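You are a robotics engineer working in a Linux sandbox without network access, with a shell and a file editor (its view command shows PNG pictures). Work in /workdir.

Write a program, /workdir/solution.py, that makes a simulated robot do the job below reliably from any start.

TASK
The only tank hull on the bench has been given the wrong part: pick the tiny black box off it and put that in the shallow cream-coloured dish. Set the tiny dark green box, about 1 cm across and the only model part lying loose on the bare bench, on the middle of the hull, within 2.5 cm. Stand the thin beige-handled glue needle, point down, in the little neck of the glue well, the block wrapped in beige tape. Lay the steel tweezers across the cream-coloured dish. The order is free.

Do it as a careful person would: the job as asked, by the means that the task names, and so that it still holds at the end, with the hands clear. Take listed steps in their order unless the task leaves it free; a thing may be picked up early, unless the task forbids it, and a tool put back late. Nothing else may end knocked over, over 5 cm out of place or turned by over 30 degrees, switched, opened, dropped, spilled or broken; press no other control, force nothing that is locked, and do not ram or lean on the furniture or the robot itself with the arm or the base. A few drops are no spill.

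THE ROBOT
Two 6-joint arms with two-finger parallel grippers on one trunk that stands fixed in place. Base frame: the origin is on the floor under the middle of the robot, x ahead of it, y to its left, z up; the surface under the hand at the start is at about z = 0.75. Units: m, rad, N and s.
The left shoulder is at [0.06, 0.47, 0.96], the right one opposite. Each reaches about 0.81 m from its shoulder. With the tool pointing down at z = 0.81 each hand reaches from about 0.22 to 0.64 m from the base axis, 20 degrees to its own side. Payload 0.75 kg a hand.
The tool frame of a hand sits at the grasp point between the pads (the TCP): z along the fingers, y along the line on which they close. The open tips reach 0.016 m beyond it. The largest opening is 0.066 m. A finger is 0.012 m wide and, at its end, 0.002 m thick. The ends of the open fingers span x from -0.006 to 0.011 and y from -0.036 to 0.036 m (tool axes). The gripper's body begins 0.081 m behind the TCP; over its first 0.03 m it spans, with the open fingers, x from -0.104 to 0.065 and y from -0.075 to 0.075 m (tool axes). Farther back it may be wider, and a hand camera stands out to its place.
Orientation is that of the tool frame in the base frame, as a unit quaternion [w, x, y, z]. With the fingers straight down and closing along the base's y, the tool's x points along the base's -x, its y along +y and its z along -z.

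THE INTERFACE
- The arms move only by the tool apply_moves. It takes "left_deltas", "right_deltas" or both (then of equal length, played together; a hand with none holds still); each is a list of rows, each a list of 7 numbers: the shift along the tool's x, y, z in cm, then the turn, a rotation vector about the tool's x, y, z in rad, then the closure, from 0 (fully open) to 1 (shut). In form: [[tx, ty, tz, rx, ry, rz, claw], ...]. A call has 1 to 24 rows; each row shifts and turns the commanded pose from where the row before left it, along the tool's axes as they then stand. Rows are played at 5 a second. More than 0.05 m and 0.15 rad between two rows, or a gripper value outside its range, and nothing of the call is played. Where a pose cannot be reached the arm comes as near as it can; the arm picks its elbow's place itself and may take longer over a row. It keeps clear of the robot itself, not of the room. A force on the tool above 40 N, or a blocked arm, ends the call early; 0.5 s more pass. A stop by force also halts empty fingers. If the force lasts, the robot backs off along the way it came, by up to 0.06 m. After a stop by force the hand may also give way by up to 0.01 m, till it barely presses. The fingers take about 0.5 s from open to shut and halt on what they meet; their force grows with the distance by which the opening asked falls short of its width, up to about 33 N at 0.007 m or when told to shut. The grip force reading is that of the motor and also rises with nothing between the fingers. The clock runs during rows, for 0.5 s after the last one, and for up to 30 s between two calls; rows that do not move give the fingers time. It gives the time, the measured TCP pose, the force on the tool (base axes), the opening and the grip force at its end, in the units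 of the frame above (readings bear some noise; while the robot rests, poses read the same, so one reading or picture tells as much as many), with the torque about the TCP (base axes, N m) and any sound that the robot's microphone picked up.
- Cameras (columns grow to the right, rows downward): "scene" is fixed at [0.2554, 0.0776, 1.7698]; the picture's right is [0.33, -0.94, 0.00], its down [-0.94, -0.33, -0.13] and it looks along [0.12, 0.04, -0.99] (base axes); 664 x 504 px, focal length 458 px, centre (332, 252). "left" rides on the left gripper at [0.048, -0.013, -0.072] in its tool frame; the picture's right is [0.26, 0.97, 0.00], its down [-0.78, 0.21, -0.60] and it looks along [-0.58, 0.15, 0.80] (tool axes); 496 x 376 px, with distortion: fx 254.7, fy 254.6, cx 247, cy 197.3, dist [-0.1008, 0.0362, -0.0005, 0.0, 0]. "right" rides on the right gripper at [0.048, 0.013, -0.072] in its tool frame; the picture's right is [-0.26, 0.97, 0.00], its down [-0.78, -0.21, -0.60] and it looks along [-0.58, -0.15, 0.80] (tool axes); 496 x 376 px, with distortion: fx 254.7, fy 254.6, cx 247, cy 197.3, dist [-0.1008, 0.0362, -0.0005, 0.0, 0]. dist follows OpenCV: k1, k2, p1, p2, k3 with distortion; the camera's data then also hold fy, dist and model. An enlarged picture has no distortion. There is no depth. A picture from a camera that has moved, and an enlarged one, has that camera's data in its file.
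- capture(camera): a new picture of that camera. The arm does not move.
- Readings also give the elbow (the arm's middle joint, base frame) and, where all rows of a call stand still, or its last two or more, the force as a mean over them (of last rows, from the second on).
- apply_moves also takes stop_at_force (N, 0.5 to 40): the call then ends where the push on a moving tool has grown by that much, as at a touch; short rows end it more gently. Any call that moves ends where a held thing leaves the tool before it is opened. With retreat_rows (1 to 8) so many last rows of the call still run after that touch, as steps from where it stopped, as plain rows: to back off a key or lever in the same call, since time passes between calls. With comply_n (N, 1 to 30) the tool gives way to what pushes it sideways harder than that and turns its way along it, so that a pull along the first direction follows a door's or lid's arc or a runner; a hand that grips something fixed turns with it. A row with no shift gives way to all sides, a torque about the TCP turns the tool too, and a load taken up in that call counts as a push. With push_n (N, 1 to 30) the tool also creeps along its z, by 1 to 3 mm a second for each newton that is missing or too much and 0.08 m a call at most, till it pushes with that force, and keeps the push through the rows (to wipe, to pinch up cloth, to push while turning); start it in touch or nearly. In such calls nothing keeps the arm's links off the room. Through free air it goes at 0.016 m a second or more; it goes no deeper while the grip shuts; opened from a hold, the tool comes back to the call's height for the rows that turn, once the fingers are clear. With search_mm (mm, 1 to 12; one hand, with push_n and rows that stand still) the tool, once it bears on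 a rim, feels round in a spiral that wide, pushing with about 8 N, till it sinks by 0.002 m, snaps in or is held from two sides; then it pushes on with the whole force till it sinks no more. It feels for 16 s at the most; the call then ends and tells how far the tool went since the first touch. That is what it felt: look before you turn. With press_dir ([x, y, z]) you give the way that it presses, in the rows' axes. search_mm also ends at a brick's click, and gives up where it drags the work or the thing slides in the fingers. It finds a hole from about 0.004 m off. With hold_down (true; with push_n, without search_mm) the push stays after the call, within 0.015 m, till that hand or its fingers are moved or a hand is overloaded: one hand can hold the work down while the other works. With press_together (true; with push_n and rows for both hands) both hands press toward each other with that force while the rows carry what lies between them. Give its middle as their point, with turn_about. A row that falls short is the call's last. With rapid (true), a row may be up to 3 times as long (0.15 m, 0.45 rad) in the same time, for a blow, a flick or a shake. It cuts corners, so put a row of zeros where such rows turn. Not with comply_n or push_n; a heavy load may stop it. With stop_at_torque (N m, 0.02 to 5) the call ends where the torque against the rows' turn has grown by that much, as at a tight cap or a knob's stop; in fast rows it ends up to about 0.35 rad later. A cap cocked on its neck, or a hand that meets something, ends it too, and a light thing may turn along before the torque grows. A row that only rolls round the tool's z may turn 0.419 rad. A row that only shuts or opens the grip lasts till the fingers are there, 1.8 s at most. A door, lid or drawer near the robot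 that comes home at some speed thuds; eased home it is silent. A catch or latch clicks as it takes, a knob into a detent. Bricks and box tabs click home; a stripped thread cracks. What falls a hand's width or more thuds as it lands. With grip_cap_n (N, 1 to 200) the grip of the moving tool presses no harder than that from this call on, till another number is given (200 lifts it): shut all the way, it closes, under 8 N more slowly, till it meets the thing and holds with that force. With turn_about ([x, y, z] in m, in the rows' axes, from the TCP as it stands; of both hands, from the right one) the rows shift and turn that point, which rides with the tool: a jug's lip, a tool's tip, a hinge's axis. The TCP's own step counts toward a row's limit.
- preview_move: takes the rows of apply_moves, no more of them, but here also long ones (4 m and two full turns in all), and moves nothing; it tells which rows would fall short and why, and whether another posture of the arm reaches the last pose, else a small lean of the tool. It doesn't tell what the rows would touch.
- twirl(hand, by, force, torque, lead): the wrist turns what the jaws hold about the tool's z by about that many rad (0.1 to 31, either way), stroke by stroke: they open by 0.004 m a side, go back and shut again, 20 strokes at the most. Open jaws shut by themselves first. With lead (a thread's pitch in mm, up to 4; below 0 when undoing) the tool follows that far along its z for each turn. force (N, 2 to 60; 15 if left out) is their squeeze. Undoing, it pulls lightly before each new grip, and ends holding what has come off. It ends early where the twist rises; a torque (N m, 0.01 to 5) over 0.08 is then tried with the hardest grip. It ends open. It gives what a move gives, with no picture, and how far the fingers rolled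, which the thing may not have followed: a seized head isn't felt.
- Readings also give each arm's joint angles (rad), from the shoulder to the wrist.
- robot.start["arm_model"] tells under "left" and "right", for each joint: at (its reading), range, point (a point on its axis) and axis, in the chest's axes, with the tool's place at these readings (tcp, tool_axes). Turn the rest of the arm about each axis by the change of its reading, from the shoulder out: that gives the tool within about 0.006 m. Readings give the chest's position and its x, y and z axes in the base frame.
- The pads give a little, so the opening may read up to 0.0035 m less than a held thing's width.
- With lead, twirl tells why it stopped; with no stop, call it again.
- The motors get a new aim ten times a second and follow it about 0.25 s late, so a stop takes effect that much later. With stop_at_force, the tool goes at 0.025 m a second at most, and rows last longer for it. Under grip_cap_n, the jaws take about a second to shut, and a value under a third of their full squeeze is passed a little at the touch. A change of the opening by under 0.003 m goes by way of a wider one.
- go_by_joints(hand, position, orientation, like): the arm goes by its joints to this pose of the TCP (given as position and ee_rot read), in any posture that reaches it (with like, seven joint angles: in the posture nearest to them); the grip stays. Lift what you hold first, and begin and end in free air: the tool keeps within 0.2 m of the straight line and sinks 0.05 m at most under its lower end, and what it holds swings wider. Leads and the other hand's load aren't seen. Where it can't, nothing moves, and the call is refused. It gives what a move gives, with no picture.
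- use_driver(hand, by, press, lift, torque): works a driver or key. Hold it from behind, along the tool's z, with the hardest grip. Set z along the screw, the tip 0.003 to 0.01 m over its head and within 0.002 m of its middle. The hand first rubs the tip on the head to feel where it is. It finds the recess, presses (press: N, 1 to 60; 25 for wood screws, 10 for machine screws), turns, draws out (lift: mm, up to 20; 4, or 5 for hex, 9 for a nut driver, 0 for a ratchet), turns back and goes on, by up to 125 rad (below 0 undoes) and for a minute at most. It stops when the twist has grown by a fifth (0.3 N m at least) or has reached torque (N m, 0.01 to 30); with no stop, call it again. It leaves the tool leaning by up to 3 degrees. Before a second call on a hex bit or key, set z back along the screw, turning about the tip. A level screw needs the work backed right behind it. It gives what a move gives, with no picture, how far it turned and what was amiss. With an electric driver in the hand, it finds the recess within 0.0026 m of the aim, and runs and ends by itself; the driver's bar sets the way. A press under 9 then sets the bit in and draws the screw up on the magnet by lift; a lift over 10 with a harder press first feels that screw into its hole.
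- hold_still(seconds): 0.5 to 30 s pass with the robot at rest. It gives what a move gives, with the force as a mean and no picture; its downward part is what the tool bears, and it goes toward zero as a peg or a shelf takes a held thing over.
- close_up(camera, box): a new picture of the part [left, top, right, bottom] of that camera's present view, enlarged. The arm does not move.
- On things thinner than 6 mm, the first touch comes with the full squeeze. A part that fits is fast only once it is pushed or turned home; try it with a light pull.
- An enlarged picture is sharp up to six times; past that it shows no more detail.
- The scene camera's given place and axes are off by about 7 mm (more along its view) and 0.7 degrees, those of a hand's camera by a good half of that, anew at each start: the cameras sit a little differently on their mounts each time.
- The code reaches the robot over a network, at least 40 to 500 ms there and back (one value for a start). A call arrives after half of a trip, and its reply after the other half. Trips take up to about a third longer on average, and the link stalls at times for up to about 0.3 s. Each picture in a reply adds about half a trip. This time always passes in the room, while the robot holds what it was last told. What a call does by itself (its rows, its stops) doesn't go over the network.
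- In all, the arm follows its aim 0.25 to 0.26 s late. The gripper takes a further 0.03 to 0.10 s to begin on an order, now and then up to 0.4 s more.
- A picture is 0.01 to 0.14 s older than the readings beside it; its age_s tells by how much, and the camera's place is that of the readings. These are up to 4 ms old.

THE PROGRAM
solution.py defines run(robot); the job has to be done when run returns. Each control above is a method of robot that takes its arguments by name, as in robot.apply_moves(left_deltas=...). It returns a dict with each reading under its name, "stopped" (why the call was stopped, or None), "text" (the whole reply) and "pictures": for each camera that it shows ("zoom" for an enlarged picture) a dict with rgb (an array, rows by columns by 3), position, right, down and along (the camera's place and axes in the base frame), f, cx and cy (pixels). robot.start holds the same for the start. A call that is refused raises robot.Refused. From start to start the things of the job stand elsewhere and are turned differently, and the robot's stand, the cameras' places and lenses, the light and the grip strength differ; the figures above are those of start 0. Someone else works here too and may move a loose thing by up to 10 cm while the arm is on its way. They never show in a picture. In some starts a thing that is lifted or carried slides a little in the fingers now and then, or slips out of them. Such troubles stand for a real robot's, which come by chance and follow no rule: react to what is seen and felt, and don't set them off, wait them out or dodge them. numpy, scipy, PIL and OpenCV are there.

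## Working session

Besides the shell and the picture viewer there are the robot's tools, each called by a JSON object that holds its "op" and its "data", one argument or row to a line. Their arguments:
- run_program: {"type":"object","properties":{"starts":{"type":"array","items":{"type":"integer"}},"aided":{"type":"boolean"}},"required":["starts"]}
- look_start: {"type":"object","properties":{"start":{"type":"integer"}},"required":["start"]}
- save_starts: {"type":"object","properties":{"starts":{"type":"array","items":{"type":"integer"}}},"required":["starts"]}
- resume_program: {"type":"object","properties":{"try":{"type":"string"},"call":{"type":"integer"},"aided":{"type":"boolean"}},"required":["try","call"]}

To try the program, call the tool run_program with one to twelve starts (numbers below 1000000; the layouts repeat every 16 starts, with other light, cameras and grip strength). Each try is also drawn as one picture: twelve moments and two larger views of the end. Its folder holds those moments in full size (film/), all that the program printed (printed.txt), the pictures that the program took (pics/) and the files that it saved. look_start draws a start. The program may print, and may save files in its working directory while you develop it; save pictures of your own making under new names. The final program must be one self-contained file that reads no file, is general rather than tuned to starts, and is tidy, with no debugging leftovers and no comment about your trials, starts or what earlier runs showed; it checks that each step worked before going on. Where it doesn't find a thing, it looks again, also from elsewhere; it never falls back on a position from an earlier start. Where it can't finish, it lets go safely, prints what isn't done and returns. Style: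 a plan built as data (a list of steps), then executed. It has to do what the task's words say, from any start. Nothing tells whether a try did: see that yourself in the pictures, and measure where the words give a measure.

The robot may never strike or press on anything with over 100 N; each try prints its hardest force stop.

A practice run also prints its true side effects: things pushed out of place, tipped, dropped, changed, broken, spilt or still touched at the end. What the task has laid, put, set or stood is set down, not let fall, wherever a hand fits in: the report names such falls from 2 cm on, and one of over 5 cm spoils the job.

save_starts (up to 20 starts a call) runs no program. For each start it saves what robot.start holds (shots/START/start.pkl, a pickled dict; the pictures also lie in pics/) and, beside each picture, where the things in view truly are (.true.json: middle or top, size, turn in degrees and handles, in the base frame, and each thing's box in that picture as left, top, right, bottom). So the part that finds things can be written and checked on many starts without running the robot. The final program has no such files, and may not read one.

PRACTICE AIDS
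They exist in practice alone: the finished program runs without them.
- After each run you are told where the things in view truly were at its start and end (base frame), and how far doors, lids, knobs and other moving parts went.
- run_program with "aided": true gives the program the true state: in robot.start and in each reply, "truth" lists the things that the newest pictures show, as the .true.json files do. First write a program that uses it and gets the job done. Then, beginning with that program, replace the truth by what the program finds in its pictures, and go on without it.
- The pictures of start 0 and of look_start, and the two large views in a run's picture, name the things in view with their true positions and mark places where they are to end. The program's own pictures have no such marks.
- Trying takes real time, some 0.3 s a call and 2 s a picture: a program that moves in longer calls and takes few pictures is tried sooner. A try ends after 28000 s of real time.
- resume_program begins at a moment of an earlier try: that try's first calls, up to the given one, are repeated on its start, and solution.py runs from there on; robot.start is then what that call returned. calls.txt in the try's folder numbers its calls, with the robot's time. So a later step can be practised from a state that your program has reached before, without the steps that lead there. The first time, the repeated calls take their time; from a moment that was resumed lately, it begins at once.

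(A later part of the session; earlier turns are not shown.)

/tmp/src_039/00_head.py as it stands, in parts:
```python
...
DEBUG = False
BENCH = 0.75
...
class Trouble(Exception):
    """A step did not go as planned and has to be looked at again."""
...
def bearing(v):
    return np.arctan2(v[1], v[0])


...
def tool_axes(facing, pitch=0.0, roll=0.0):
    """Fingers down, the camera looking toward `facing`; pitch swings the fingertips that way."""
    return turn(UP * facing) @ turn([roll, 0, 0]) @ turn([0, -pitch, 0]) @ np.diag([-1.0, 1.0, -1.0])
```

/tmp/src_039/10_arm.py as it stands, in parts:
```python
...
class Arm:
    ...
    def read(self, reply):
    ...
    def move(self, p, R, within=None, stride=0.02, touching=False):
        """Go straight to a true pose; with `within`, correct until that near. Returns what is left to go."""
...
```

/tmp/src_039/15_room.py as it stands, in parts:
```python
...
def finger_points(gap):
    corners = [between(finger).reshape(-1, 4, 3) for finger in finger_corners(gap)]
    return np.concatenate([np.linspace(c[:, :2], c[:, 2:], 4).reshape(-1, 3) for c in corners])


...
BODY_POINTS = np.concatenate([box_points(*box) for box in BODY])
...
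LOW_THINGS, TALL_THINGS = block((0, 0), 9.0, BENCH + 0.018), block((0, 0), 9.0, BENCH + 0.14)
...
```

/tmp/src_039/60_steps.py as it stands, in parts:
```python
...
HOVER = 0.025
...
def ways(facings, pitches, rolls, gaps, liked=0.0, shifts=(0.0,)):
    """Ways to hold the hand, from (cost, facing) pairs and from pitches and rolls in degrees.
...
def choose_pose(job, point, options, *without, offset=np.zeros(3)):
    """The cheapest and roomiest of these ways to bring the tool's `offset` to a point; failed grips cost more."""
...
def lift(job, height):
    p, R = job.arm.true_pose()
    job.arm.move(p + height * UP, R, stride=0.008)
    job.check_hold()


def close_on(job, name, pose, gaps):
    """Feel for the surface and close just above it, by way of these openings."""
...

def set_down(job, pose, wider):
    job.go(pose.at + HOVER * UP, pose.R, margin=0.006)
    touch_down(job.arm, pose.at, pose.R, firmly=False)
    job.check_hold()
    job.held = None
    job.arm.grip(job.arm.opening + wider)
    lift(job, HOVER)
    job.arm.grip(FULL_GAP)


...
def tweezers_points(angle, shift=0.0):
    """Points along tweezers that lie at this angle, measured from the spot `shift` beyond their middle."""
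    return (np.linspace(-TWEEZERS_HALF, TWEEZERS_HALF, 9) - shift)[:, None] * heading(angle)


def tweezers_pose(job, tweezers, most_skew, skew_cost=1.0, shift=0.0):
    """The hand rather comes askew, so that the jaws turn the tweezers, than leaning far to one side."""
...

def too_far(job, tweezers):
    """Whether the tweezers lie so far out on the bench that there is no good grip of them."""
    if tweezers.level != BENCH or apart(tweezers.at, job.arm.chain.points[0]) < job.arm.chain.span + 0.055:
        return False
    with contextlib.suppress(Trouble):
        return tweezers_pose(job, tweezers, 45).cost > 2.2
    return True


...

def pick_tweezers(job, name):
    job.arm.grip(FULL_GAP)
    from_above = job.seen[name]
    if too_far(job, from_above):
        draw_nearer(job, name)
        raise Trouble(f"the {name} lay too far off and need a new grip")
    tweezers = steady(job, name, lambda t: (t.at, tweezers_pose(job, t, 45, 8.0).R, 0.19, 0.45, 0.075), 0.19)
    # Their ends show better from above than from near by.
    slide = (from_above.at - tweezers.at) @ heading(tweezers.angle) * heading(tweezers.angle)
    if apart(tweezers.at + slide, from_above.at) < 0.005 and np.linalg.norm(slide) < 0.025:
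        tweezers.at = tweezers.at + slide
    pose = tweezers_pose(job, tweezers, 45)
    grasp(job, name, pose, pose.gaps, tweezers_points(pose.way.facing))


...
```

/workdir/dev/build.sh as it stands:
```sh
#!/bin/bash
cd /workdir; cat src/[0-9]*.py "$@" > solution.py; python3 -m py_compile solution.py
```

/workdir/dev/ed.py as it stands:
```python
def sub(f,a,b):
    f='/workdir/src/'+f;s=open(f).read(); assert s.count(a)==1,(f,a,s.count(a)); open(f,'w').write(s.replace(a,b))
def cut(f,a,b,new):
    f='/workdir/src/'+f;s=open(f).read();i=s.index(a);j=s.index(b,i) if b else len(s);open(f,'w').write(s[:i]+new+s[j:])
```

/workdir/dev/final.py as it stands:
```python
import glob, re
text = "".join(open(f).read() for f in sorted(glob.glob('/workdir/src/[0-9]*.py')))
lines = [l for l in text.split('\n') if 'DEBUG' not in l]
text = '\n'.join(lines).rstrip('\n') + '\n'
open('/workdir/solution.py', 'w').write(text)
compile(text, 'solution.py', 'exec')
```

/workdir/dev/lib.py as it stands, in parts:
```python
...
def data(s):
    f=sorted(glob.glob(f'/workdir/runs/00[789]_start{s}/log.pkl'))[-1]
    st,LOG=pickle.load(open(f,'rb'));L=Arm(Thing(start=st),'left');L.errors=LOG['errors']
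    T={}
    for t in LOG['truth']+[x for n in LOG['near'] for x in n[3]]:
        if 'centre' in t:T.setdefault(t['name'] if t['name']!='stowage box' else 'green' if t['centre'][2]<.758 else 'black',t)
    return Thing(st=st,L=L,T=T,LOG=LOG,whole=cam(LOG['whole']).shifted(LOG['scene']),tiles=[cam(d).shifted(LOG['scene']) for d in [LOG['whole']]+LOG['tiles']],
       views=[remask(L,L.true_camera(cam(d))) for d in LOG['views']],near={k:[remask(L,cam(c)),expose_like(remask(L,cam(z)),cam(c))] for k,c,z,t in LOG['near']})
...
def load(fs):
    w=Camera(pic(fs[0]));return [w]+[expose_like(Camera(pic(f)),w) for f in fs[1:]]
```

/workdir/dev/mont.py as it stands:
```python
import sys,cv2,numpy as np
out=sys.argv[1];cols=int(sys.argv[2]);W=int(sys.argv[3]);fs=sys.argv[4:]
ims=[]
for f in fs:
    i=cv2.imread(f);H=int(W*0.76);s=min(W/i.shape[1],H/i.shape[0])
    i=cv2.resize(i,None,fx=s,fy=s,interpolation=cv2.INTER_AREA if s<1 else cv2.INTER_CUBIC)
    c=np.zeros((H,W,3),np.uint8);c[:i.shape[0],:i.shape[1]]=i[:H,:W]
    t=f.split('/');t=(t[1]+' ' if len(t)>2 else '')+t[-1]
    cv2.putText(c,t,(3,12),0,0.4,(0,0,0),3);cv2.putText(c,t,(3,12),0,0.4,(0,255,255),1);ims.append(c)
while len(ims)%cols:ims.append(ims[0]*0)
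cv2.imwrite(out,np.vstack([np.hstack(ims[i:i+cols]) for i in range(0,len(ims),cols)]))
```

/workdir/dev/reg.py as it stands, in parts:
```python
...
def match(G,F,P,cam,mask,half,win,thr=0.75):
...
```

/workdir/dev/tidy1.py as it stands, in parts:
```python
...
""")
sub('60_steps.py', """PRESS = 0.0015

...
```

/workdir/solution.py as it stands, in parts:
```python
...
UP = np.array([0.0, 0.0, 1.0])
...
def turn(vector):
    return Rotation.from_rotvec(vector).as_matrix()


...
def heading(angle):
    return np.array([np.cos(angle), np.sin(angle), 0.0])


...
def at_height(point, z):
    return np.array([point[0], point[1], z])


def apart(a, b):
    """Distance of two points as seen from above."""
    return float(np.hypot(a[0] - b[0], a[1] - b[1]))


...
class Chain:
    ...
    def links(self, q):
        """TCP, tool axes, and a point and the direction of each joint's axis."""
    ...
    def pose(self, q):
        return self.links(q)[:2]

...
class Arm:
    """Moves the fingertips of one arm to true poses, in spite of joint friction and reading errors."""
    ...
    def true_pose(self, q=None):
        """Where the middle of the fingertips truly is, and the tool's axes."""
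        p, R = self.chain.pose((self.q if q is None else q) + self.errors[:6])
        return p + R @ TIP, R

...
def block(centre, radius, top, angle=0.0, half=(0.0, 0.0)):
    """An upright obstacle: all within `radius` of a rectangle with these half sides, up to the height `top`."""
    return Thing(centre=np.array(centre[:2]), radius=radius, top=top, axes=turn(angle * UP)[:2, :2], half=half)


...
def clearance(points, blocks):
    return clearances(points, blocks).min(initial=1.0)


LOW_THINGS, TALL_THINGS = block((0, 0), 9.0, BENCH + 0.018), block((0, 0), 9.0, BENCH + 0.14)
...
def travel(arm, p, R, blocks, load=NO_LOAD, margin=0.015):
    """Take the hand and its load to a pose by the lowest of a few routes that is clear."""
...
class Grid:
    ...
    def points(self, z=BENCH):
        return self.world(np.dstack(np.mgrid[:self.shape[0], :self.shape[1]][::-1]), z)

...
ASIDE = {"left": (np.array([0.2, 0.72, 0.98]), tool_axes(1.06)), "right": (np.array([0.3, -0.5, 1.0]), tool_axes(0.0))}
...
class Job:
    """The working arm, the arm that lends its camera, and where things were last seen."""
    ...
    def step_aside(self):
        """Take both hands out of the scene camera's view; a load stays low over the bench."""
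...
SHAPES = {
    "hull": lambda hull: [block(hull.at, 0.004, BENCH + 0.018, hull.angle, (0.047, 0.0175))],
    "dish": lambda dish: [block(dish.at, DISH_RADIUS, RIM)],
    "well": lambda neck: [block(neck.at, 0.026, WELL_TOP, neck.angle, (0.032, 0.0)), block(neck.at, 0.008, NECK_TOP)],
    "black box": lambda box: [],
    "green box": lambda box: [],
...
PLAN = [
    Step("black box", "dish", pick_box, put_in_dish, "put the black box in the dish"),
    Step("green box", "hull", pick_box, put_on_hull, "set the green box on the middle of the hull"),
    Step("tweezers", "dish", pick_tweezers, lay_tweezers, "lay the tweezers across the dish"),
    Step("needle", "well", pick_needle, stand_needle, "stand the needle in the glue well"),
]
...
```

View /workdir/v/a.png

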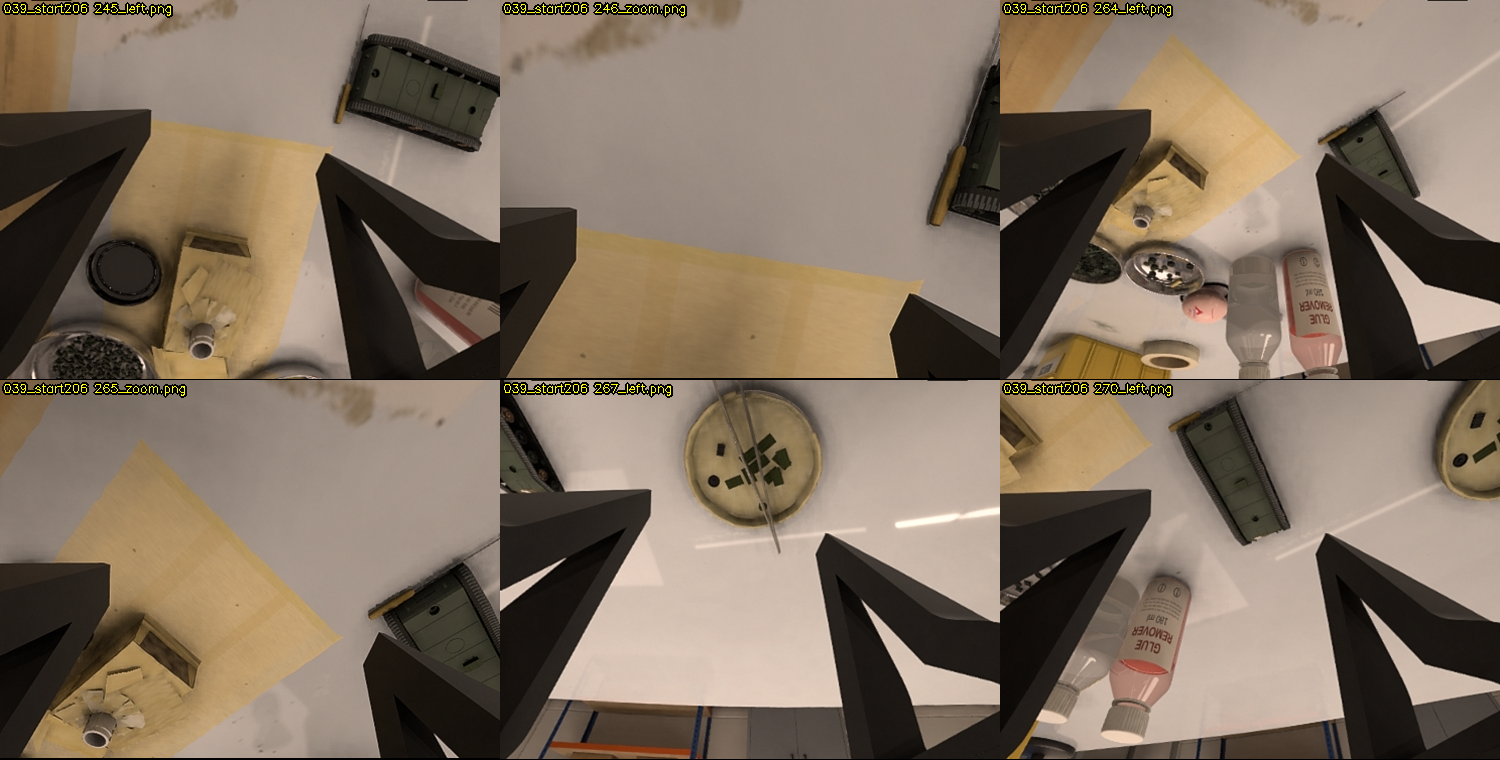

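View /workdir/v/t.png

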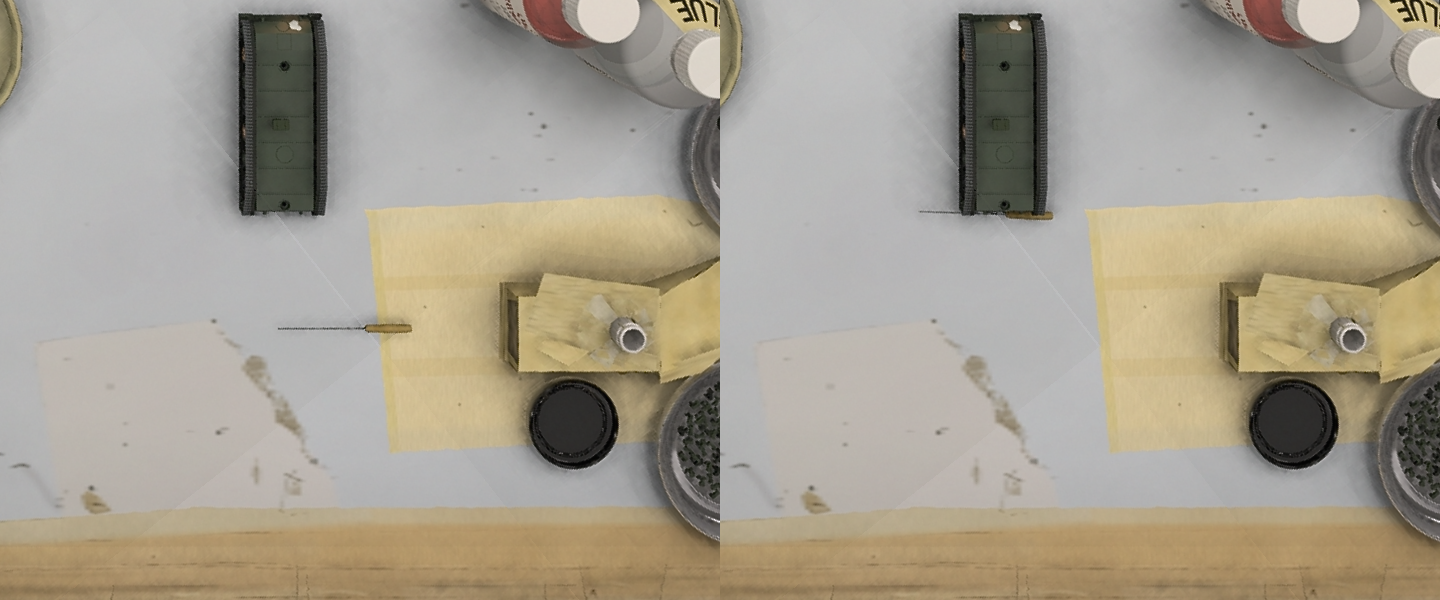

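```bash
cd /workdir; cat > dev/moved.py <<'EOF'
import glob,re,numpy as np
n=0
for f in sorted(glob.glob('/workdir/runs/0[1-3]*_start*/full.txt')):
    t=open(f).read()
    if 'cal ' not in t: continue
    n+=1
    first={};done=set()
    for l in t.split('\n'):
        if l.startswith('  touch') or l.startswith('  gap'):
            done.add(cur)
        m=re.match(r'== (\w+( box)?)',l)
        if m: cur=m.group(1)
        m=re.match(r'  see (\w+(?: box)?) \(\[(.*?)\], (-?\d+)',l)
        if m:
            name=m.group(1);p=np.array(eval(m.group(2)));a=int(m.group(3))
            if name in done: continue
            if name not in first: first[name]=(p,a)
            elif np.linalg.norm(p-first[name][0])>0.028:
                print(f.split('/')[3],name,first[name][0][:2].round(3),first[name][1],'->',p[:2].round(3),a,'d',round(np.linalg.norm(p-first[name][0]),3),'reach',round(np.hypot(p[0]-.06,p[1]-.47),3));done.add(name)
print(n)
EOF
python3 dev/moved.py; sed -n 20,60p dev/plan.py; cat dev/res.sh
```

```text
012_start0 needle [0.323 0.114] 90 -> [0.355 0.172] 82 d 0.067 reach 0.419
022_start31 needle [0.318 0.117] 90 -> [0.387 0.097] 91 d 0.072 reach 0.496
022_start41 green box [0.424 0.177] -90 -> [0.254 0.276] -9 d 0.196 reach 0.275
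037_start111 tweezers [0.598 0.149] 123 -> [0.672 0.151] 158 d 0.074 reach 0.69
82
    S.choose_pose=ca
    def upd(n,P,around=None,radius=None):
        if n not in job.seen:job.seen[n]=Thing(at=around,placed=True)
        return job.seen[n]
    job.update=upd
    def sn(job,sh,wire):
        for f in SIDE_VIEWS:
            R=tool_axes(f,np.radians(32));p=viewpoint(job.helper,job.seen['well'].at+.025*UP,R,.25,.3)
            if job.helper.posture(p,R) is None:out.append('NOSIDE%d'%np.degrees(f))
        if not job.held:return sh,-UP
        return sh,job.arm.true_pose()[1]@unit(job.held.points[-1]-job.held.points[0])
    S.sight_needle=sn;S.skim=lambda *a:True
    for step in PLAN:
        try:
            job.step_aside()
            for fn in(step.pick,step.put):
                job.arm.top=0;fn(job,step.thing);r=ca.last
                out.append('%d/%d/%d(%.1f)'%(*np.round(np.degrees(r.way[1:4])),r.cost))
            out.append('top%d |'%((job.arm.top-BENCH)*1e3))
        except Trouble as e:out.append('TROUBLE '+str(e));job.held=None
    S.choose_pose=old
    return f'{s} '+' '.join(out)
if __name__=='__main__':
    from multiprocessing import Pool
    with Pool(2) as p:
        for r in p.imap(test,[int(a) for a in sys.argv[1:]] or range(16)):print(r,flush=True)
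#!/bin/bash
# dev/res.sh RUN CALL : build a solution that goes on from a saved state
cd /workdir; echo "STATE = '$(base64 -w0 runs/$1/state_$2.pkl)'" > /tmp/state.py; dev/build.sh dev/dbg.py /tmp/state.py
```

```bash
cd /workdir; grep -n -i -B3 -A3 "block\|stop" runs/039_start208/calls.txt | head -30; cat runs/039_start208/printed.txt; ls runs/039_start208/film; ls runs/039_start208/pics | grep png | head -45 | tr '\n' ' '; sed -n 1,75p runs/039_start208/calls.txt | tr '\n' ';'; grep -l "right arm was stopped" runs/*/printed.txt runs/*/full.txt
```

```text
Trouble: the right arm was stopped: stopped in row 22 (right hand): the arm was blocked; the commanded pose is now the measured one
Done: put the black box in the dish
Done: set the green box on the middle of the hull
Done: lay the tweezers across the dish
Done: stand the needle in the glue well
00_0s.png
01_26s.png
02_56s.png
03_92s.png
04_118s.png
05_156s.png
06_193s.png
07_236s.png
08_294s.png
09_360s.png
10_441s.png
11_521s.png
000_left.png 000_right.png 000_scene.png 008_scene.png 009_zoom.png 010_zoom.png 011_zoom.png 012_zoom.png 013_zoom.png 014_zoom.png 017_left.png 019_left.png 022_left.png 024_left.png 027_left.png 029_left.png 033_left.png 036_left.png 038_left.png 041_left.png 044_left.png 046_left.png 049_left.png 055_right.png 057_right.png 060_right.png 062_right.png 065_scene.png 066_zoom.png 067_zoom.png 068_zoom.png 069_zoom.png 070_zoom.png 071_zoom.png 077_left.png 078_zoom.png 108_left.png 109_zoom.png 118_left.png 119_zoom.png 122_scene.png 123_zoom.png 124_zoom.png 125_zoom.png 126_zoom.png 1 5.7 s apply_moves;2 7.1 s go_by_joints;3 8.6 s apply_moves;4 12.7 s apply_moves;5 16.4 s apply_moves;6 16.8 s capture;7 17.4 s close_up;8 17.9 s close_up;9 18.5 s close_up;10 19.1 s close_up;11 19.6 s close_up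;12 20.2 s close_up;13 25.7 s apply_moves;14 26.1 s capture;15 28.6 s apply_moves;16 28.9 s capture;17 32.9 s apply_moves;18 33.2 s capture;19 36.3 s apply_moves;20 36.7 s capture;21 39.2 s apply_moves;22 39.5 s capture;23 43.0 s apply_moves;24 43.4 s capture;25 49.3 s apply_moves;26 52.4 s apply_moves;27 52.8 s capture;28 56.1 s apply_moves;29 56.4 s capture;30 60.9 s apply_moves;31 61.3 s capture;32 65.2 s apply_moves;33 65.5 s capture;34 69.0 s apply_moves;35 69.4 s capture;36 72.3 s apply_moves;37 72.6 s capture;38 76.7 s apply_moves;39 77.1 s capture;40 92.0 s apply_moves;41 97.7 s apply_moves;42 98.8 s apply_moves;43 99.2 s capture;44 101.8 s apply_moves;45 102.2 s capture;46 104.9 s apply_moves;47 105.3 s capture;48 107.8 s apply_moves;49 108.2 s capture;50 117.3 s apply_moves;51 117.7 s capture;52 118.2 s close_up;53 118.8 s close_up;54 119.4 s close_up;55 119.9 s close_up;56 120.5 s close_up;57 121.0 s close_up;58 131.9 s apply_moves;59 137.7 s apply_moves;60 139.0 s apply_moves;61 139.4 s capture;62 140.0 s close_up;63 142.2 s apply_moves;64 143.5 s apply_moves;65 145.6 s apply_moves;66 147.2 s apply_moves;67 148.5 s apply_moves;68 150.8 s apply_moves;69 152.5 s apply_moves;70 154.2 s apply_moves;71 155.9 s apply_moves;72 157.7 s apply_moves;73 159.3 s apply_moves;74 161.0 s apply_moves;75 163.1 s apply_moves;runs/039_start208/printed.txt
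```

```bash
cd /workdir; R=runs/039_start208; python3 dev/mont.py v/a.png 3 520 $R/pics/000_scene.png $R/pics/000_right.png $R/film/01_26s.png $R/pics/008_scene.png $R/film/11_521s.png $R/pics/000_left.png; cat $R/pics/000_right.json | head -c 600; grep -h "position\|joint angles" -r start0/*.txt 2>/dev/null | head
```

```text
{"position": [0.3066, 0.027, 1.035], "right": [0.2535, 0.967, -0.0269], "down": [0.7851, -0.1894, 0.5898], "along": [0.5652, -0.1705, -0.8072], "f": 254.7, "cx": 247.0, "cy": 197.3, "fy": 254.6, "dist": [-0.1008, 0.0362, -0.0005, 0.0, 0], "model": "radial", "age_s": 0.119}
```

View /workdir/v/a.png

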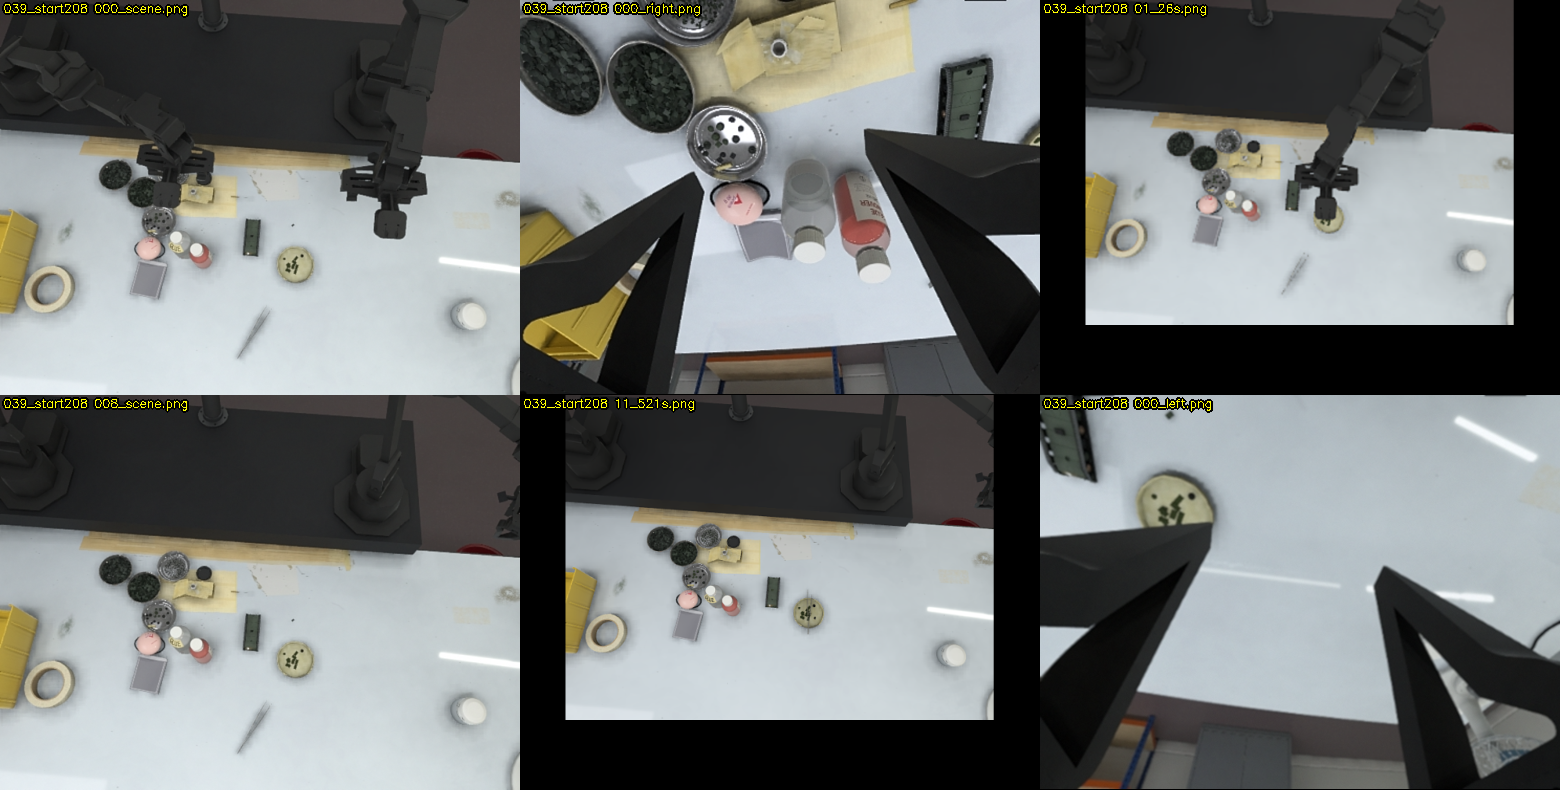

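{"op": "save_starts", "data": {
  "starts": [208]
}}

```text
shots/208: start.pkl, pics/000_scene.true.json, pics/000_right.true.json, pics/000_left.true.json
```

```bash
cd /workdir/dev; cat > t2.py <<'EOF'
from lib import *
import solution as S
for s in (208,0,5,12):
    st=pickle.load(open(f'/workdir/shots/{s}/start.pkl','rb'))
    calls=[]
    class Rb:
        start=st;Refused=KeyError
    job=Job(Rb());a=job.helper
    def play(cmds):
        a.cmds=cmds
    a.play=play
    travel(a,*ASIDE['right'],[TALL_THINGS],margin=.03)
    print(s,'q0',a.q,'n',len(a.cmds),'start',a.true_pose()[0], st['right_force'])
    if s in(208,0):
        for c in a.cmds: print('   ',c,a.chain.pose(c)[0],a.chain.links(c)[2][2])
print(a.chain.limits)
EOF
python3 t2.py
```

```text
208 q0 [1.03 1.04 0.2  0.   1.94 1.02] n 22 start [0.35 0.01 0.95] [-0.2, 1.0, -1.0]
    [1.02 1.01 0.21 0.   1.93 1.02] [0.35 0.01 0.97] [ 0.21 -0.23  1.07]
    [0.97 0.94 0.3  0.   1.91 0.96] [ 0.38 -0.01  0.99] [ 0.22 -0.24  1.09]
    [0.91 0.87 0.4  0.   1.88 0.91] [ 0.4  -0.03  1.  ] [ 0.22 -0.26  1.11]
    [0.85 0.8  0.49 0.   1.85 0.85] [ 0.42 -0.06  1.01] [ 0.23 -0.28  1.13]
    [0.79 0.73 0.59 0.   1.83 0.79] [ 0.43 -0.09  1.02] [ 0.23 -0.3   1.14]
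    [0.74 0.66 0.68 0.   1.8  0.73] [ 0.45 -0.12  1.03] [ 0.23 -0.32  1.16]
    [0.68 0.59 0.78 0.   1.77 0.68] [ 0.46 -0.15  1.04] [ 0.23 -0.33  1.18]
    [0.62 0.52 0.87 0.   1.75 0.62] [ 0.46 -0.18  1.05] [ 0.22 -0.35  1.19]
    [0.56 0.45 0.96 0.   1.72 0.56] [ 0.47 -0.21  1.05] [ 0.22 -0.37  1.2 ]
    [0.51 0.38 1.06 0.   1.7  0.5 ] [ 0.47 -0.24  1.06] [ 0.21 -0.39  1.22]
    [0.45 0.31 1.15 0.   1.67 0.45] [ 0.46 -0.28  1.06] [ 0.19 -0.41  1.23]
    [0.39 0.24 1.25 0.   1.64 0.39] [ 0.46 -0.31  1.06] [ 0.18 -0.42  1.24]
    [0.33 0.17 1.34 0.   1.62 0.33] [ 0.45 -0.33  1.06] [ 0.16 -0.43  1.25]
    [0.28 0.1  1.44 0.   1.59 0.28] [ 0.44 -0.36  1.06] [ 0.15 -0.45  1.25]
    [0.22 0.03 1.53 0.   1.57 0.22] [ 0.42 -0.39  1.06] [ 0.13 -0.46  1.26]
    [ 0.16 -0.04  1.63  0.    1.54  0.16] [ 0.41 -0.41  1.06] [ 0.11 -0.46  1.26]
    [ 0.1  -0.11  1.72  0.    1.51  0.1 ] [ 0.39 -0.44  1.05] [ 0.09 -0.47  1.26]
    [ 0.05 -0.18  1.82  0.    1.49  0.05] [ 0.37 -0.46  1.05] [ 0.06 -0.47  1.27]
    [-0.01 -0.25  1.91  0.    1.46 -0.01] [ 0.35 -0.47  1.04] [ 0.04 -0.47  1.27]
    [-0.07 -0.32  2.01  0.    1.43 -0.07] [ 0.32 -0.49  1.03] [ 0.02 -0.47  1.26]
    [-0.13 -0.39  2.1  -0.    1.41 -0.13] [ 0.3  -0.5   1.02] [ 0.   -0.46  1.26]
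    [-0.13 -0.39  2.1  -0.    1.41 -0.13] [ 0.3  -0.5   1.02] [ 0.   -0.46  1.26]
0 q0 [1.02 0.99 0.26 0.   1.91 1.02] n 22 start [0.35 0.01 0.95] [-2.8, -4.2, -0.9]
    [1.02 0.96 0.27 0.   1.9  1.02] [0.35 0.01 0.98] [ 0.21 -0.23  1.08]
    [0.96 0.89 0.37 0.   1.88 0.96] [ 0.38 -0.01  0.99] [ 0.21 -0.25  1.1 ]
    [0.91 0.82 0.46 0.   1.85 0.9 ] [ 0.4  -0.04  1.01] [ 0.22 -0.26  1.12]
    [0.85 0.76 0.55 0.   1.83 0.85] [ 0.42 -0.06  1.02] [ 0.22 -0.28  1.14]
    [0.79 0.69 0.64 0.   1.8  0.79] [ 0.43 -0.09  1.03] [ 0.23 -0.3   1.15]
    [0.73 0.62 0.73 0.   1.78 0.73] [ 0.44 -0.12  1.03] [ 0.23 -0.32  1.17]
    [0.68 0.55 0.82 0.   1.75 0.67] [ 0.45 -0.15  1.04] [ 0.22 -0.34  1.18]
    [0.62 0.49 0.91 0.   1.73 0.62] [ 0.46 -0.18  1.05] [ 0.22 -0.36  1.2 ]
    [0.56 0.42 1.   0.   1.7  0.56] [ 0.46 -0.22  1.05] [ 0.21 -0.38  1.21]
    [0.5  0.35 1.1  0.   1.68 0.5 ] [ 0.46 -0.25  1.06] [ 0.2  -0.39  1.22]
    [0.45 0.28 1.19 0.   1.65 0.45] [ 0.46 -0.28  1.06] [ 0.19 -0.41  1.23]
    [0.39 0.22 1.28 0.   1.63 0.39] [ 0.45 -0.31  1.06] [ 0.17 -0.42  1.24]
    [0.33 0.15 1.37 0.   1.61 0.33] [ 0.44 -0.34  1.06] [ 0.16 -0.44  1.25]
    [0.28 0.08 1.46 0.   1.58 0.27] [ 0.43 -0.36  1.06] [ 0.14 -0.45  1.25]
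    [0.22 0.02 1.55 0.   1.56 0.22] [ 0.42 -0.39  1.06] [ 0.12 -0.46  1.26]
    [ 0.16 -0.05  1.64  0.    1.53  0.16] [ 0.4  -0.41  1.06] [ 0.1  -0.46  1.26]
    [ 0.1  -0.12  1.73  0.    1.51  0.1 ] [ 0.39 -0.44  1.05] [ 0.08 -0.47  1.26]
    [ 0.05 -0.19  1.83  0.    1.48  0.05] [ 0.37 -0.46  1.05] [ 0.06 -0.47  1.27]
    [-0.01 -0.25  1.92  0.    1.46 -0.01] [ 0.35 -0.47  1.04] [ 0.04 -0.47  1.27]
    [-0.07 -0.32  2.01  0.    1.43 -0.07] [ 0.32 -0.49  1.03] [ 0.02 -0.47  1.26]
    [-0.13 -0.39  2.1   0.    1.41 -0.13] [ 0.3  -0.5   1.02] [ 0.   -0.46  1.26]
    [-0.13 -0.39  2.1   0.    1.41 -0.13] [ 0.3  -0.5   1.02] [ 0.   -0.46  1.26]
5 q0 [1.13 0.71 0.79 0.   1.66 1.13] n 23 start [0.29 0.02 0.96] [0.3, 0.0, 0.6]
12 q0 [-0.   -0.07  1.73 -0.    1.49 -0.  ] n 5 start [ 0.39 -0.47  1.02] [0.6, -0.1, -0.1]
[[-3.05  3.05]
 [-1.82  1.22]
 [ 0.03  3.11]
 [-3.05  3.05]
 [-1.83  2.2 ]
 [-3.05  3.05]]
```

```bash
cd /workdir/dev; export OMP_NUM_THREADS=1; cat > mc.py <<'EOF'
from lib import *
import solution as S
class Done(Exception):pass
JOBS={}
def make(s):
    if s not in JOBS:
        D=data(s);JOBS[s]=(D.st,D.L.errors,D.tiles)
    st,err,tiles=JOBS[s]
    job=Job(Thing(start=st,Refused=KeyError));job.arm.errors=err;job.map=tiles
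    job.lids,job.seen=pickle.load(open(f'/tmp/seen{s}.pkl','rb'));return job
def follow(self,path,**o):
    q0=self.q;self.q=np.array(path[-1]);return q0,self.q,np.zeros(6)
def grip(self,gap,**o):self.gap=gap;self.opening=max(gap,.004);self.squeeze=10
Arm.follow=follow;Arm.push=lambda *a:None;Arm.grip=grip;Arm.examine=lambda *a:None
S.skim=lambda *a:True
def rod(name,t):
    if name=='needle':return t.at+np.linspace(-.012,.056,18)[:,None]*heading(t.angle)
    if name=='tweezers':return t.at+np.linspace(-.07,.07,30)[:,None]*heading(t.angle)
    return t.at[None]
def free(job,name,t):
    dy=job.seen['hull'].at[1]-.17
    B=[b for n in('hull','dish','well') for b in SHAPES[n](job.seen[n])]+[block(l.at,.026,.9) for l in job.lids]
    B+=[block((x,y+dy),r,.77) for x,y,r in[(.274,.023,.022),(.261,-.063,.042),(.407,-.079,.045),(.33,-.134,.045),(.485,-.085,.03)]]+[block((.57,-.085+dy),0.002,.77,0,(.045,.04))]
    p=rod(name,t);p[:,2]=.752
    return clearance(p,B)>(0.0 if name=='needle' else 0.003) and p[:,0].min()>.21
def case(a):
    name,k=a;rng=np.random.default_rng(k);s=k%16;job=make(s);t=job.seen[name];at,an=t.at.copy(),t.angle
    while True:
        t.at=at+rng.uniform(.05,.1)*heading(rng.uniform(0,7));t.angle=an+rng.uniform(-.7,.7)
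        if free(job,name,t):break
    tag=f'{k} L{s} {t.at[:2].round(3).tolist()} {np.degrees(t.angle)%360:.0f} reach {apart(t.at,job.arm.chain.points[0]):.3f}'
    job.update=lambda n,*a,**k:job.seen[n]
    log=[];step=[p for p in PLAN if p.thing==name][0]
    close=S.close_on;lift0=S.lift
    def co(job,name,pose,gaps):
        log.append('%d/%d/%d(%.1f)'%(*np.round(np.degrees(pose.way[1:4])),pose.cost));close(job,name,pose,gaps);co.pose=pose
    def li(job,h):
        if not job.held:
            pose=co.pose;sw=(pose.way.facing-t.angle+np.pi/2)%np.pi-np.pi/2;sl=at_height(job.arm.true_pose()[0]-pose.at,0)
            t.at=at_height(pose.at+turn(sw*UP)@at_height(t.at-pose.at,0)+sl,t.at[2]);t.angle+=sw;log.append(f'slid{(sl[:2]*1e3).round()}'+('' if free(job,name,t) else 'CLASH'))
        lift0(job,h)
    S.close_on=co;S.lift=li;ok=False;t0=time.time()
    for _ in range(4):
        try:job.step_aside();step.pick(job,name);ok=True;break
        except Trouble as e:
            if 'new grip' not in str(e):log.append(str(e)[:40]);break
    S.close_on=close;S.lift=lift0
    return ok,len(log),f'{tag} {" ".join(log)} {time.time()-t0:.0f}s'
if __name__=='__main__':
    from multiprocessing import Pool
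    name,n=sys.argv[1],sys.argv[2];ks=range(int(n)) if n.isdigit() else eval(n);c=collections.Counter()
    with Pool(2) as p:
        for ok,m,r in p.imap(case,[(name,k) for k in ks]):
            c[ok,m>1]+=1
            if not ok or len(sys.argv)>3 and (m>1 or sys.argv[3]=='all'):print('ok  ' if ok else 'FAIL',r,flush=True)
    print(name,dict(c))
EOF
time python3 mc.py tweezers 96; time python3 mc.py needle 96; time python3 mc.py "green box" 64
```

```text
FAIL 13 L13 [0.72, 0.07] 347 reach 0.772 347/40/-15(7.2) slid[0. 0.] 347/40/-15(7.5) slid[0. 0.] 347/40/-15(7.8) slid[0. 0.] 347/40/-15(8.1) slid[0. 0.] 88s
FAIL 41 L9 [0.694, 0.02] 344 reach 0.777 the hand does not reach the tweezers 29s
FAIL 45 L13 [0.584, 0.02] 314 reach 0.691 the hand does not reach the tweezers 20s
FAIL 56 L8 [0.738, 0.128] 274 reach 0.759 the hand does not reach the tweezers 29s
FAIL 72 L8 [0.744, 0.122] 214 reach 0.767 the hand does not reach the tweezers 26s
FAIL 88 L8 [0.665, 0.059] 250 reach 0.731 the hand does not reach the tweezers 32s
FAIL 89 L9 [0.683, 0.036] 33 reach 0.759 the hand does not reach the tweezers 21s
tweezers {(True, False): 69, (True, True): 20, (False, True): 1, (False, False): 6}
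FAIL 92 L12 [0.39, 0.185] 119 reach 0.436 there is no room for the hand at [0.39 0 1s
needle {(True, False): 95, (False, False): 1}
green box {(True, False): 64}
real	8m5.984s
user	15m59.320s
sys	0m2.185s

real	0m26.210s
user	0m48.869s
sys	0m1.971s

real	0m13.309s
user	0m22.329s
sys	0m1.680s
```

```bash
cd /workdir; grep -n "see tweezers\|== \|Trouble" runs/035_start105/full.txt | head -40; cd dev; python3 - <<'EOF'
from mc import *
for s in range(16):
    job=make(s);t=job.seen['tweezers'];print(s,t.at.round(3).tolist(),round(apart(t.at,job.arm.chain.points[0]),3),round(np.hypot(*t.at[:2]),3), job.seen['dish'].at.round(2), job.arm.chain.span.round(3))
EOF
grep -l "close look does not" ../runs/0[23]*/full.txt
```

```text
9:  see tweezers ([0.6333, 0.097, 0.753], 14, 0.98, False)
11:== black box 1 77.3
35:  see tweezers ([0.633, 0.0968, 0.753], 14, 0.98, False)
37:== green box 1 177.7
61:  see tweezers ([0.6331, 0.0968, 0.753], 14, 0.98, False)
63:== tweezers 1 255.1
65:  see tweezers ([0.6309, 0.0966, 0.753], 14, 1.0, False)
79:Trouble: the fingers do not hold the tweezers
86:  see tweezers ([0.6918, 0.1028, 0.753], 35, 0.99, False)
88:== tweezers 2 333.0
89:Trouble: there is no room for the hand at [0.692 0.103 0.75 ]
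96:  see tweezers ([0.6919, 0.1029, 0.753], 35, 0.99, False)
98:== tweezers 3 357.0
99:Trouble: there is no room for the hand at [0.692 0.103 0.75 ]
106:  see tweezers ([0.6918, 0.1029, 0.753], 35, 0.99, False)
108:== tweezers 4 378.9
109:Trouble: there is no room for the hand at [0.692 0.103 0.75 ]
116:  see tweezers ([0.6918, 0.1029, 0.753], 35, 0.99, False)
118:== tweezers 5 402.9
119:Trouble: there is no room for the hand at [0.692 0.103 0.75 ]
126:  see tweezers ([0.6919, 0.1029, 0.753], 35, 0.99, False)
128:== tweezers 6 423.2
129:Trouble: there is no room for the hand at [0.692 0.103 0.75 ]
136:  see tweezers ([0.6917, 0.1027, 0.753], 35, 0.99, False)
138:== needle 1 445.1
170:  see tweezers ([0.6919, 0.1029, 0.753], 35, 0.99, False)
0 [0.671, 0.193, 0.753] 0.671 0.698 [0.5  0.29 0.76] 0.606
1 [0.632, 0.153, 0.753] 0.654 0.65 [0.49 0.32 0.76] 0.606
2 [0.596, 0.126, 0.753] 0.636 0.609 [0.41 0.26 0.76] 0.606
3 [0.645, 0.138, 0.753] 0.673 0.66 [0.42 0.35 0.76] 0.606
4 [0.651, 0.233, 0.753] 0.636 0.691 [0.55 0.35 0.76] 0.606
5 [0.451, 0.112, 0.753] 0.53 0.465 [0.56 0.28 0.76] 0.606
6 [0.474, 0.114, 0.753] 0.546 0.488 [0.49 0.29 0.76] 0.606
7 [0.65, 0.139, 0.753] 0.676 0.664 [0.63 0.28 0.76] 0.606
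8 [0.652, 0.118, 0.753] 0.689 0.663 [0.64 0.26 0.76] 0.606
9 [0.633, 0.097, 0.753] 0.684 0.641 [0.47 0.37 0.76] 0.606
10 [0.648, 0.213, 0.753] 0.641 0.682 [0.44 0.33 0.76] 0.606
11 [0.571, 0.135, 0.753] 0.611 0.587 [0.58 0.33 0.76] 0.606
12 [0.424, 0.178, 0.753] 0.467 0.46 [0.51 0.37 0.76] 0.606
13 [0.631, 0.097, 0.753] 0.682 0.638 [0.47 0.38 0.76] 0.606
14 [0.654, 0.23, 0.753] 0.641 0.693 [0.46 0.34 0.76] 0.606
15 [0.596, 0.146, 0.753] 0.626 0.614 [0.44 0.26 0.76] 0.606
../runs/031_start56/full.txt
../runs/038_start113/full.txt
../runs/038_start114/full.txt
```

```bash
cd /workdir/dev; export OMP_NUM_THREADS=1; python3 - <<'EOF'
from ed import *
sub('60_steps.py', '''def set_down(job, pose, wider):''', '''def drag(job, name, pose, gaps, points, directions, longest, merit):
    """Pinch a thing, or with no `gaps` reach behind it, and slide it over the bench the way that has most merit."""
    arm, blocks = job.arm, job.blocks(name)

    def room(slide):
        return np.array([job.room(pose.at + slide, pose.R, 0.012, name), clearance(points + slide, blocks)])

    needed = np.minimum(room(0.0) - 0.001, (0.0, 0.008))
    lengths = np.arange(0.01, longest, 0.01)[:, None]
    slides = [slide for direction in directions
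              for slide in itertools.takewhile(lambda s: (room(s) > needed).all(), lengths * heading(direction))]
    slide = max(slides, key=merit, default=np.zeros(3))
    DEBUG and print('  slide', slide.round(3))
    close_on(job, name, pose, gaps)
    arm.move(arm.true_pose()[0] + slide + 0.002 * UP, pose.R, stride=0.006, touching=True)
    arm.grip(0.012)
    lift(job, HOVER)
    raise Trouble(f"the {name} lay awkwardly; now for a new grip")


def set_down(job, pose, wider):''')
cut('60_steps.py', 'def too_far(job', 'def pick_tweezers', '''def awkward(job, tweezers):
    """Whether the tweezers lie on the bench where there is no grip of them, or far out with no good one."""
    if tweezers.level != BENCH:
        return False
    far = apart(tweezers.at, job.arm.chain.points[0]) > job.arm.chain.span + 0.055
    with contextlib.suppress(Trouble):
        return tweezers_pose(job, tweezers, 45).cost > 2.2 and far
    return True


def draw_nearer(job, name):
    """Pinch the tweezers wherever the hand reaches them, else rake them, and slide them toward the shoulder."""
    tweezers, choices = job.seen[name], []
    inward = bearing(job.arm.chain.points[0] - tweezers.at)
    along = heading(tweezers.angle)
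    behind = np.cross(UP, along) * -np.sign(np.cross(UP, along) @ heading(inward))
    rakes = ways([(5.0 + abs(veer), inward + np.pi + veer) for veer in np.linspace(-0.75, 0.75, 7)],
                 np.arange(20, 43, 5.5), (0, 10, -10, 20, -20), [0.003])
    for shift in (0.0, 0.025, -0.025, 0.04, -0.04, 0.052, -0.052):
        with contextlib.suppress(Trouble):
            pose = tweezers_pose(job, tweezers, 62, shift=shift)
            ahead = shift * np.sign(heading(pose.way.facing) @ along) + pose.way.ahead
            pose.points, pose.toward = pose.at + tweezers_points(pose.way.facing, ahead), inward
            choices.append((pose.cost + 12 * abs(shift), pose))
        with contextlib.suppress(Trouble):
            pose = choose_pose(job, at_height(tweezers.at, BENCH) + shift * along + 0.02 * behind, rakes)
            pose.points, pose.toward, pose.gaps = tweezers.at + tweezers_points(tweezers.angle), bearing(-behind), ()
            choices.append((pose.cost + 40 * abs(shift), pose))
    if not choices:
        raise Trouble(f"the hand does not reach the {name}")
    pose = min(choices, key=lambda choice: choice[0])[1]
    veers = (0.0, 0.4, -0.4, 0.8, -0.8) if pose.gaps else (0.0, 0.3, -0.3)
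    longest = 0.045 + apart(pose.at, tweezers.at) + 0.02 * (not pose.gaps)
    drag(job, name, pose, pose.gaps, pose.points, pose.toward + np.array(veers), longest, heading(inward).dot)


''')
sub('60_steps.py', '''    if too_far(job, from_above):
        draw_nearer(job, name)
        raise Trouble(f"the {name} lay too far off and need a new grip")
''', '''    if awkward(job, from_above):
        draw_nearer(job, name)
''')
s=open('mc.py').read()
s=s.replace("log.append('%d/%d/%d(%.1f)'%(*np.round(np.degrees(pose.way[1:4])),pose.cost));close(job,name,pose,gaps);co.pose=pose",
 "log.append('RAKE'*(not gaps)+'%d/%d/%d(%.1f,s%d)'%(*np.round(np.degrees(pose.way[1:4])),pose.cost,(pose.at-t.at)@heading(t.angle)*1e3));close(job,name,pose,gaps);co.pose=pose;co.rake=not gaps")
s=s.replace("""            t.at=at_height(pose.at+turn""","""            if co.rake:
                c=pose.at.copy()
                for _ in range(50):
                    c=c+sl/50;u=heading(t.angle);n=np.cross(UP,u);n*=np.sign(n@sl);sft=(c-t.at)@u;pen=(c-t.at)@n+.012
                    if pen>0 and abs(sft)<.07:
                        v=pen/(1+sft**2/.045**2);t.at=t.at+v*n;t.angle+=v*sft/.045**2*np.cross(u,n)[2]
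                log.append(f'slid{(sl[:2]*1e3).round()}'+('' if free(job,name,t) else 'CLASH'));return lift0(job,h)
            t.at=at_height(pose.at+turn""")
s=s.replace("    tag=f'{k}","    if k in FIXED:t.at[:2]=FIXED[k][:2];t.angle=np.radians(FIXED[k][2])\n    tag=f'{k}").replace("JOBS={}","JOBS={};FIXED={201:(.61,.03,25),105:(.692,.103,35),206:(.377,.145,90)}")
open('mc.py','w').write(s)
EOF
python3 final.py; time python3 mc.py tweezers "[201,105,13,41,45,56,72,88,89]" all
```

```text
FAIL 201 L9 [0.61, 0.03] 25 reach 0.704 the hand does not reach the tweezers 39s
ok   105 L9 [0.692, 0.103] 35 reach 0.731 -27/40/0(3.4,s-40) slid[-19.  78.] -27/35/0(1.3,s0) 46s
ok   13 L13 [0.72, 0.07] 347 reach 0.772 347/40/-15(7.2,s-51) slid[-53.  73.] 347/35/0(1.2,s0) 49s
FAIL 41 L9 [0.694, 0.02] 344 reach 0.777 the hand does not reach the tweezers 39s
ok   45 L13 [0.584, 0.02] 314 reach 0.691 RAKE276/36/0(7.4,s-40) slid[0. 0.] 279/35/0(1.3,s-52) slid[-42.  80.] 459/-30/0(0.6,s0) 65s
FAIL 56 L8 [0.738, 0.128] 274 reach 0.759 the hand does not reach the tweezers 38s
FAIL 72 L8 [0.744, 0.122] 214 reach 0.767 the hand does not reach the tweezers 29s
FAIL 88 L8 [0.665, 0.059] 250 reach 0.731 the hand does not reach the tweezers 46s
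FAIL 89 L9 [0.683, 0.036] 33 reach 0.759 the hand does not reach the tweezers 34s
tweezers {(False, False): 6, (True, True): 3}
real	3m16.680s
user	6m21.346s
sys	0m0.347s
```

```bash
cd /workdir/dev; export OMP_NUM_THREADS=1; cat > t3.py <<'EOF'
from mc import *
job=make(9);print([l.at.round(3) for l in job.lids])
del job.seen['tweezers']
def cell(a):
    x,y,side=a;arm=job.arm if side=='l' else job.helper
    pt=np.array([x,y,BENCH]);out=bearing(pt-arm.chain.points[0]);best=-9;reach=False
    for f in np.radians([0,-15,15,-30,30,-45,45,-60,60,-90,90,180]):
        for tilt in np.radians([20,30,36,42,47]):
          for td in np.radians([0,-20,20,-40,40]):
            R=turn(-tilt*np.cross(UP,heading(out+td)))@tool_axes(out+f)
            if np.linalg.norm(pt-.232*R[:,2]-arm.chain.points[1])>arm.chain.span-.002:continue
            reach=True
            r=min(clearance(pt+BODY_POINTS@R.T,job.blocks()+[LOW_THINGS])-.004,clearance(pt+FP@R.T,job.blocks()))
            best=max(best,r)
    return '   .' if not reach else '%4d'%(best*1e3)
FP=finger_points(.003)
if __name__=='__main__':
    from multiprocessing import Pool
    ys=np.arange(.14,-.05,-.02)
    with Pool(2) as p:
        print('    ',''.join('%4d'%round(y*100) for y in ys))
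        for x in np.arange(.74,.53,-.02):
            print('%.2f'%x,''.join(p.map(cell,[(x,y,'l') for y in ys])),'  |',''.join(p.map(cell,[(x,y,'r') for y in ys])))
EOF
time python3 t3.py
```

```text
[array([ 0.47, -0.  ,  0.88]), array([0.5 , 0.05, 0.88])]
       14  12  10   8   6   4   2   0  -2  -4
0.74    0  -8   .   .   .   .   .   .   .   .   |    .   .   .   .   .   .   .   .   .   .
0.72   10   0   0  -8   .   .   .   .   .   .   |    .   .   .   .   .   .   .   .   .   .
0.70   12  12  10   0  -8  -8   .   .   .   .   |    .   .   .   .   .   .   .   .   .  -8
0.68   23  21  12  10   1   0  -8   .   .   .   |    .   .   .   .   .   .   .   .  -8   0
0.66   23  23  23  21  12  10   0  -8   .   .   |    .   .   .   .   .   .   .  -8   0  10
0.64   43  39  23  21  19  12   1  -5 -17   .   |    .   .   .   .   .   .  -8   0  10  11
0.62   42  40  32  21  12   9   5  -7  -6  -9   |    .   .   .   . -15  -4   0   5  18  23
0.60   40  39  27  21  14   9  -3 -11 -12 -12   |    .   .   . -25 -16  -6   5   6  18  20
0.58   40  28  21   9   4  -3  -4 -11 -17 -17   |    .   .   . -21 -17 -12  -5   9  19  24
0.56   34  21  17   7   0  -7 -14 -21 -24 -25   |    .   . -27 -24 -23 -10  -1   9  18  23
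0.54   32  20  17   8  -1  -9 -17 -25 -23 -25   |    . -28 -27 -26 -22 -13  -7   1   9  18
real	0m16.520s
user	0m28.015s
sys	0m0.183s
```

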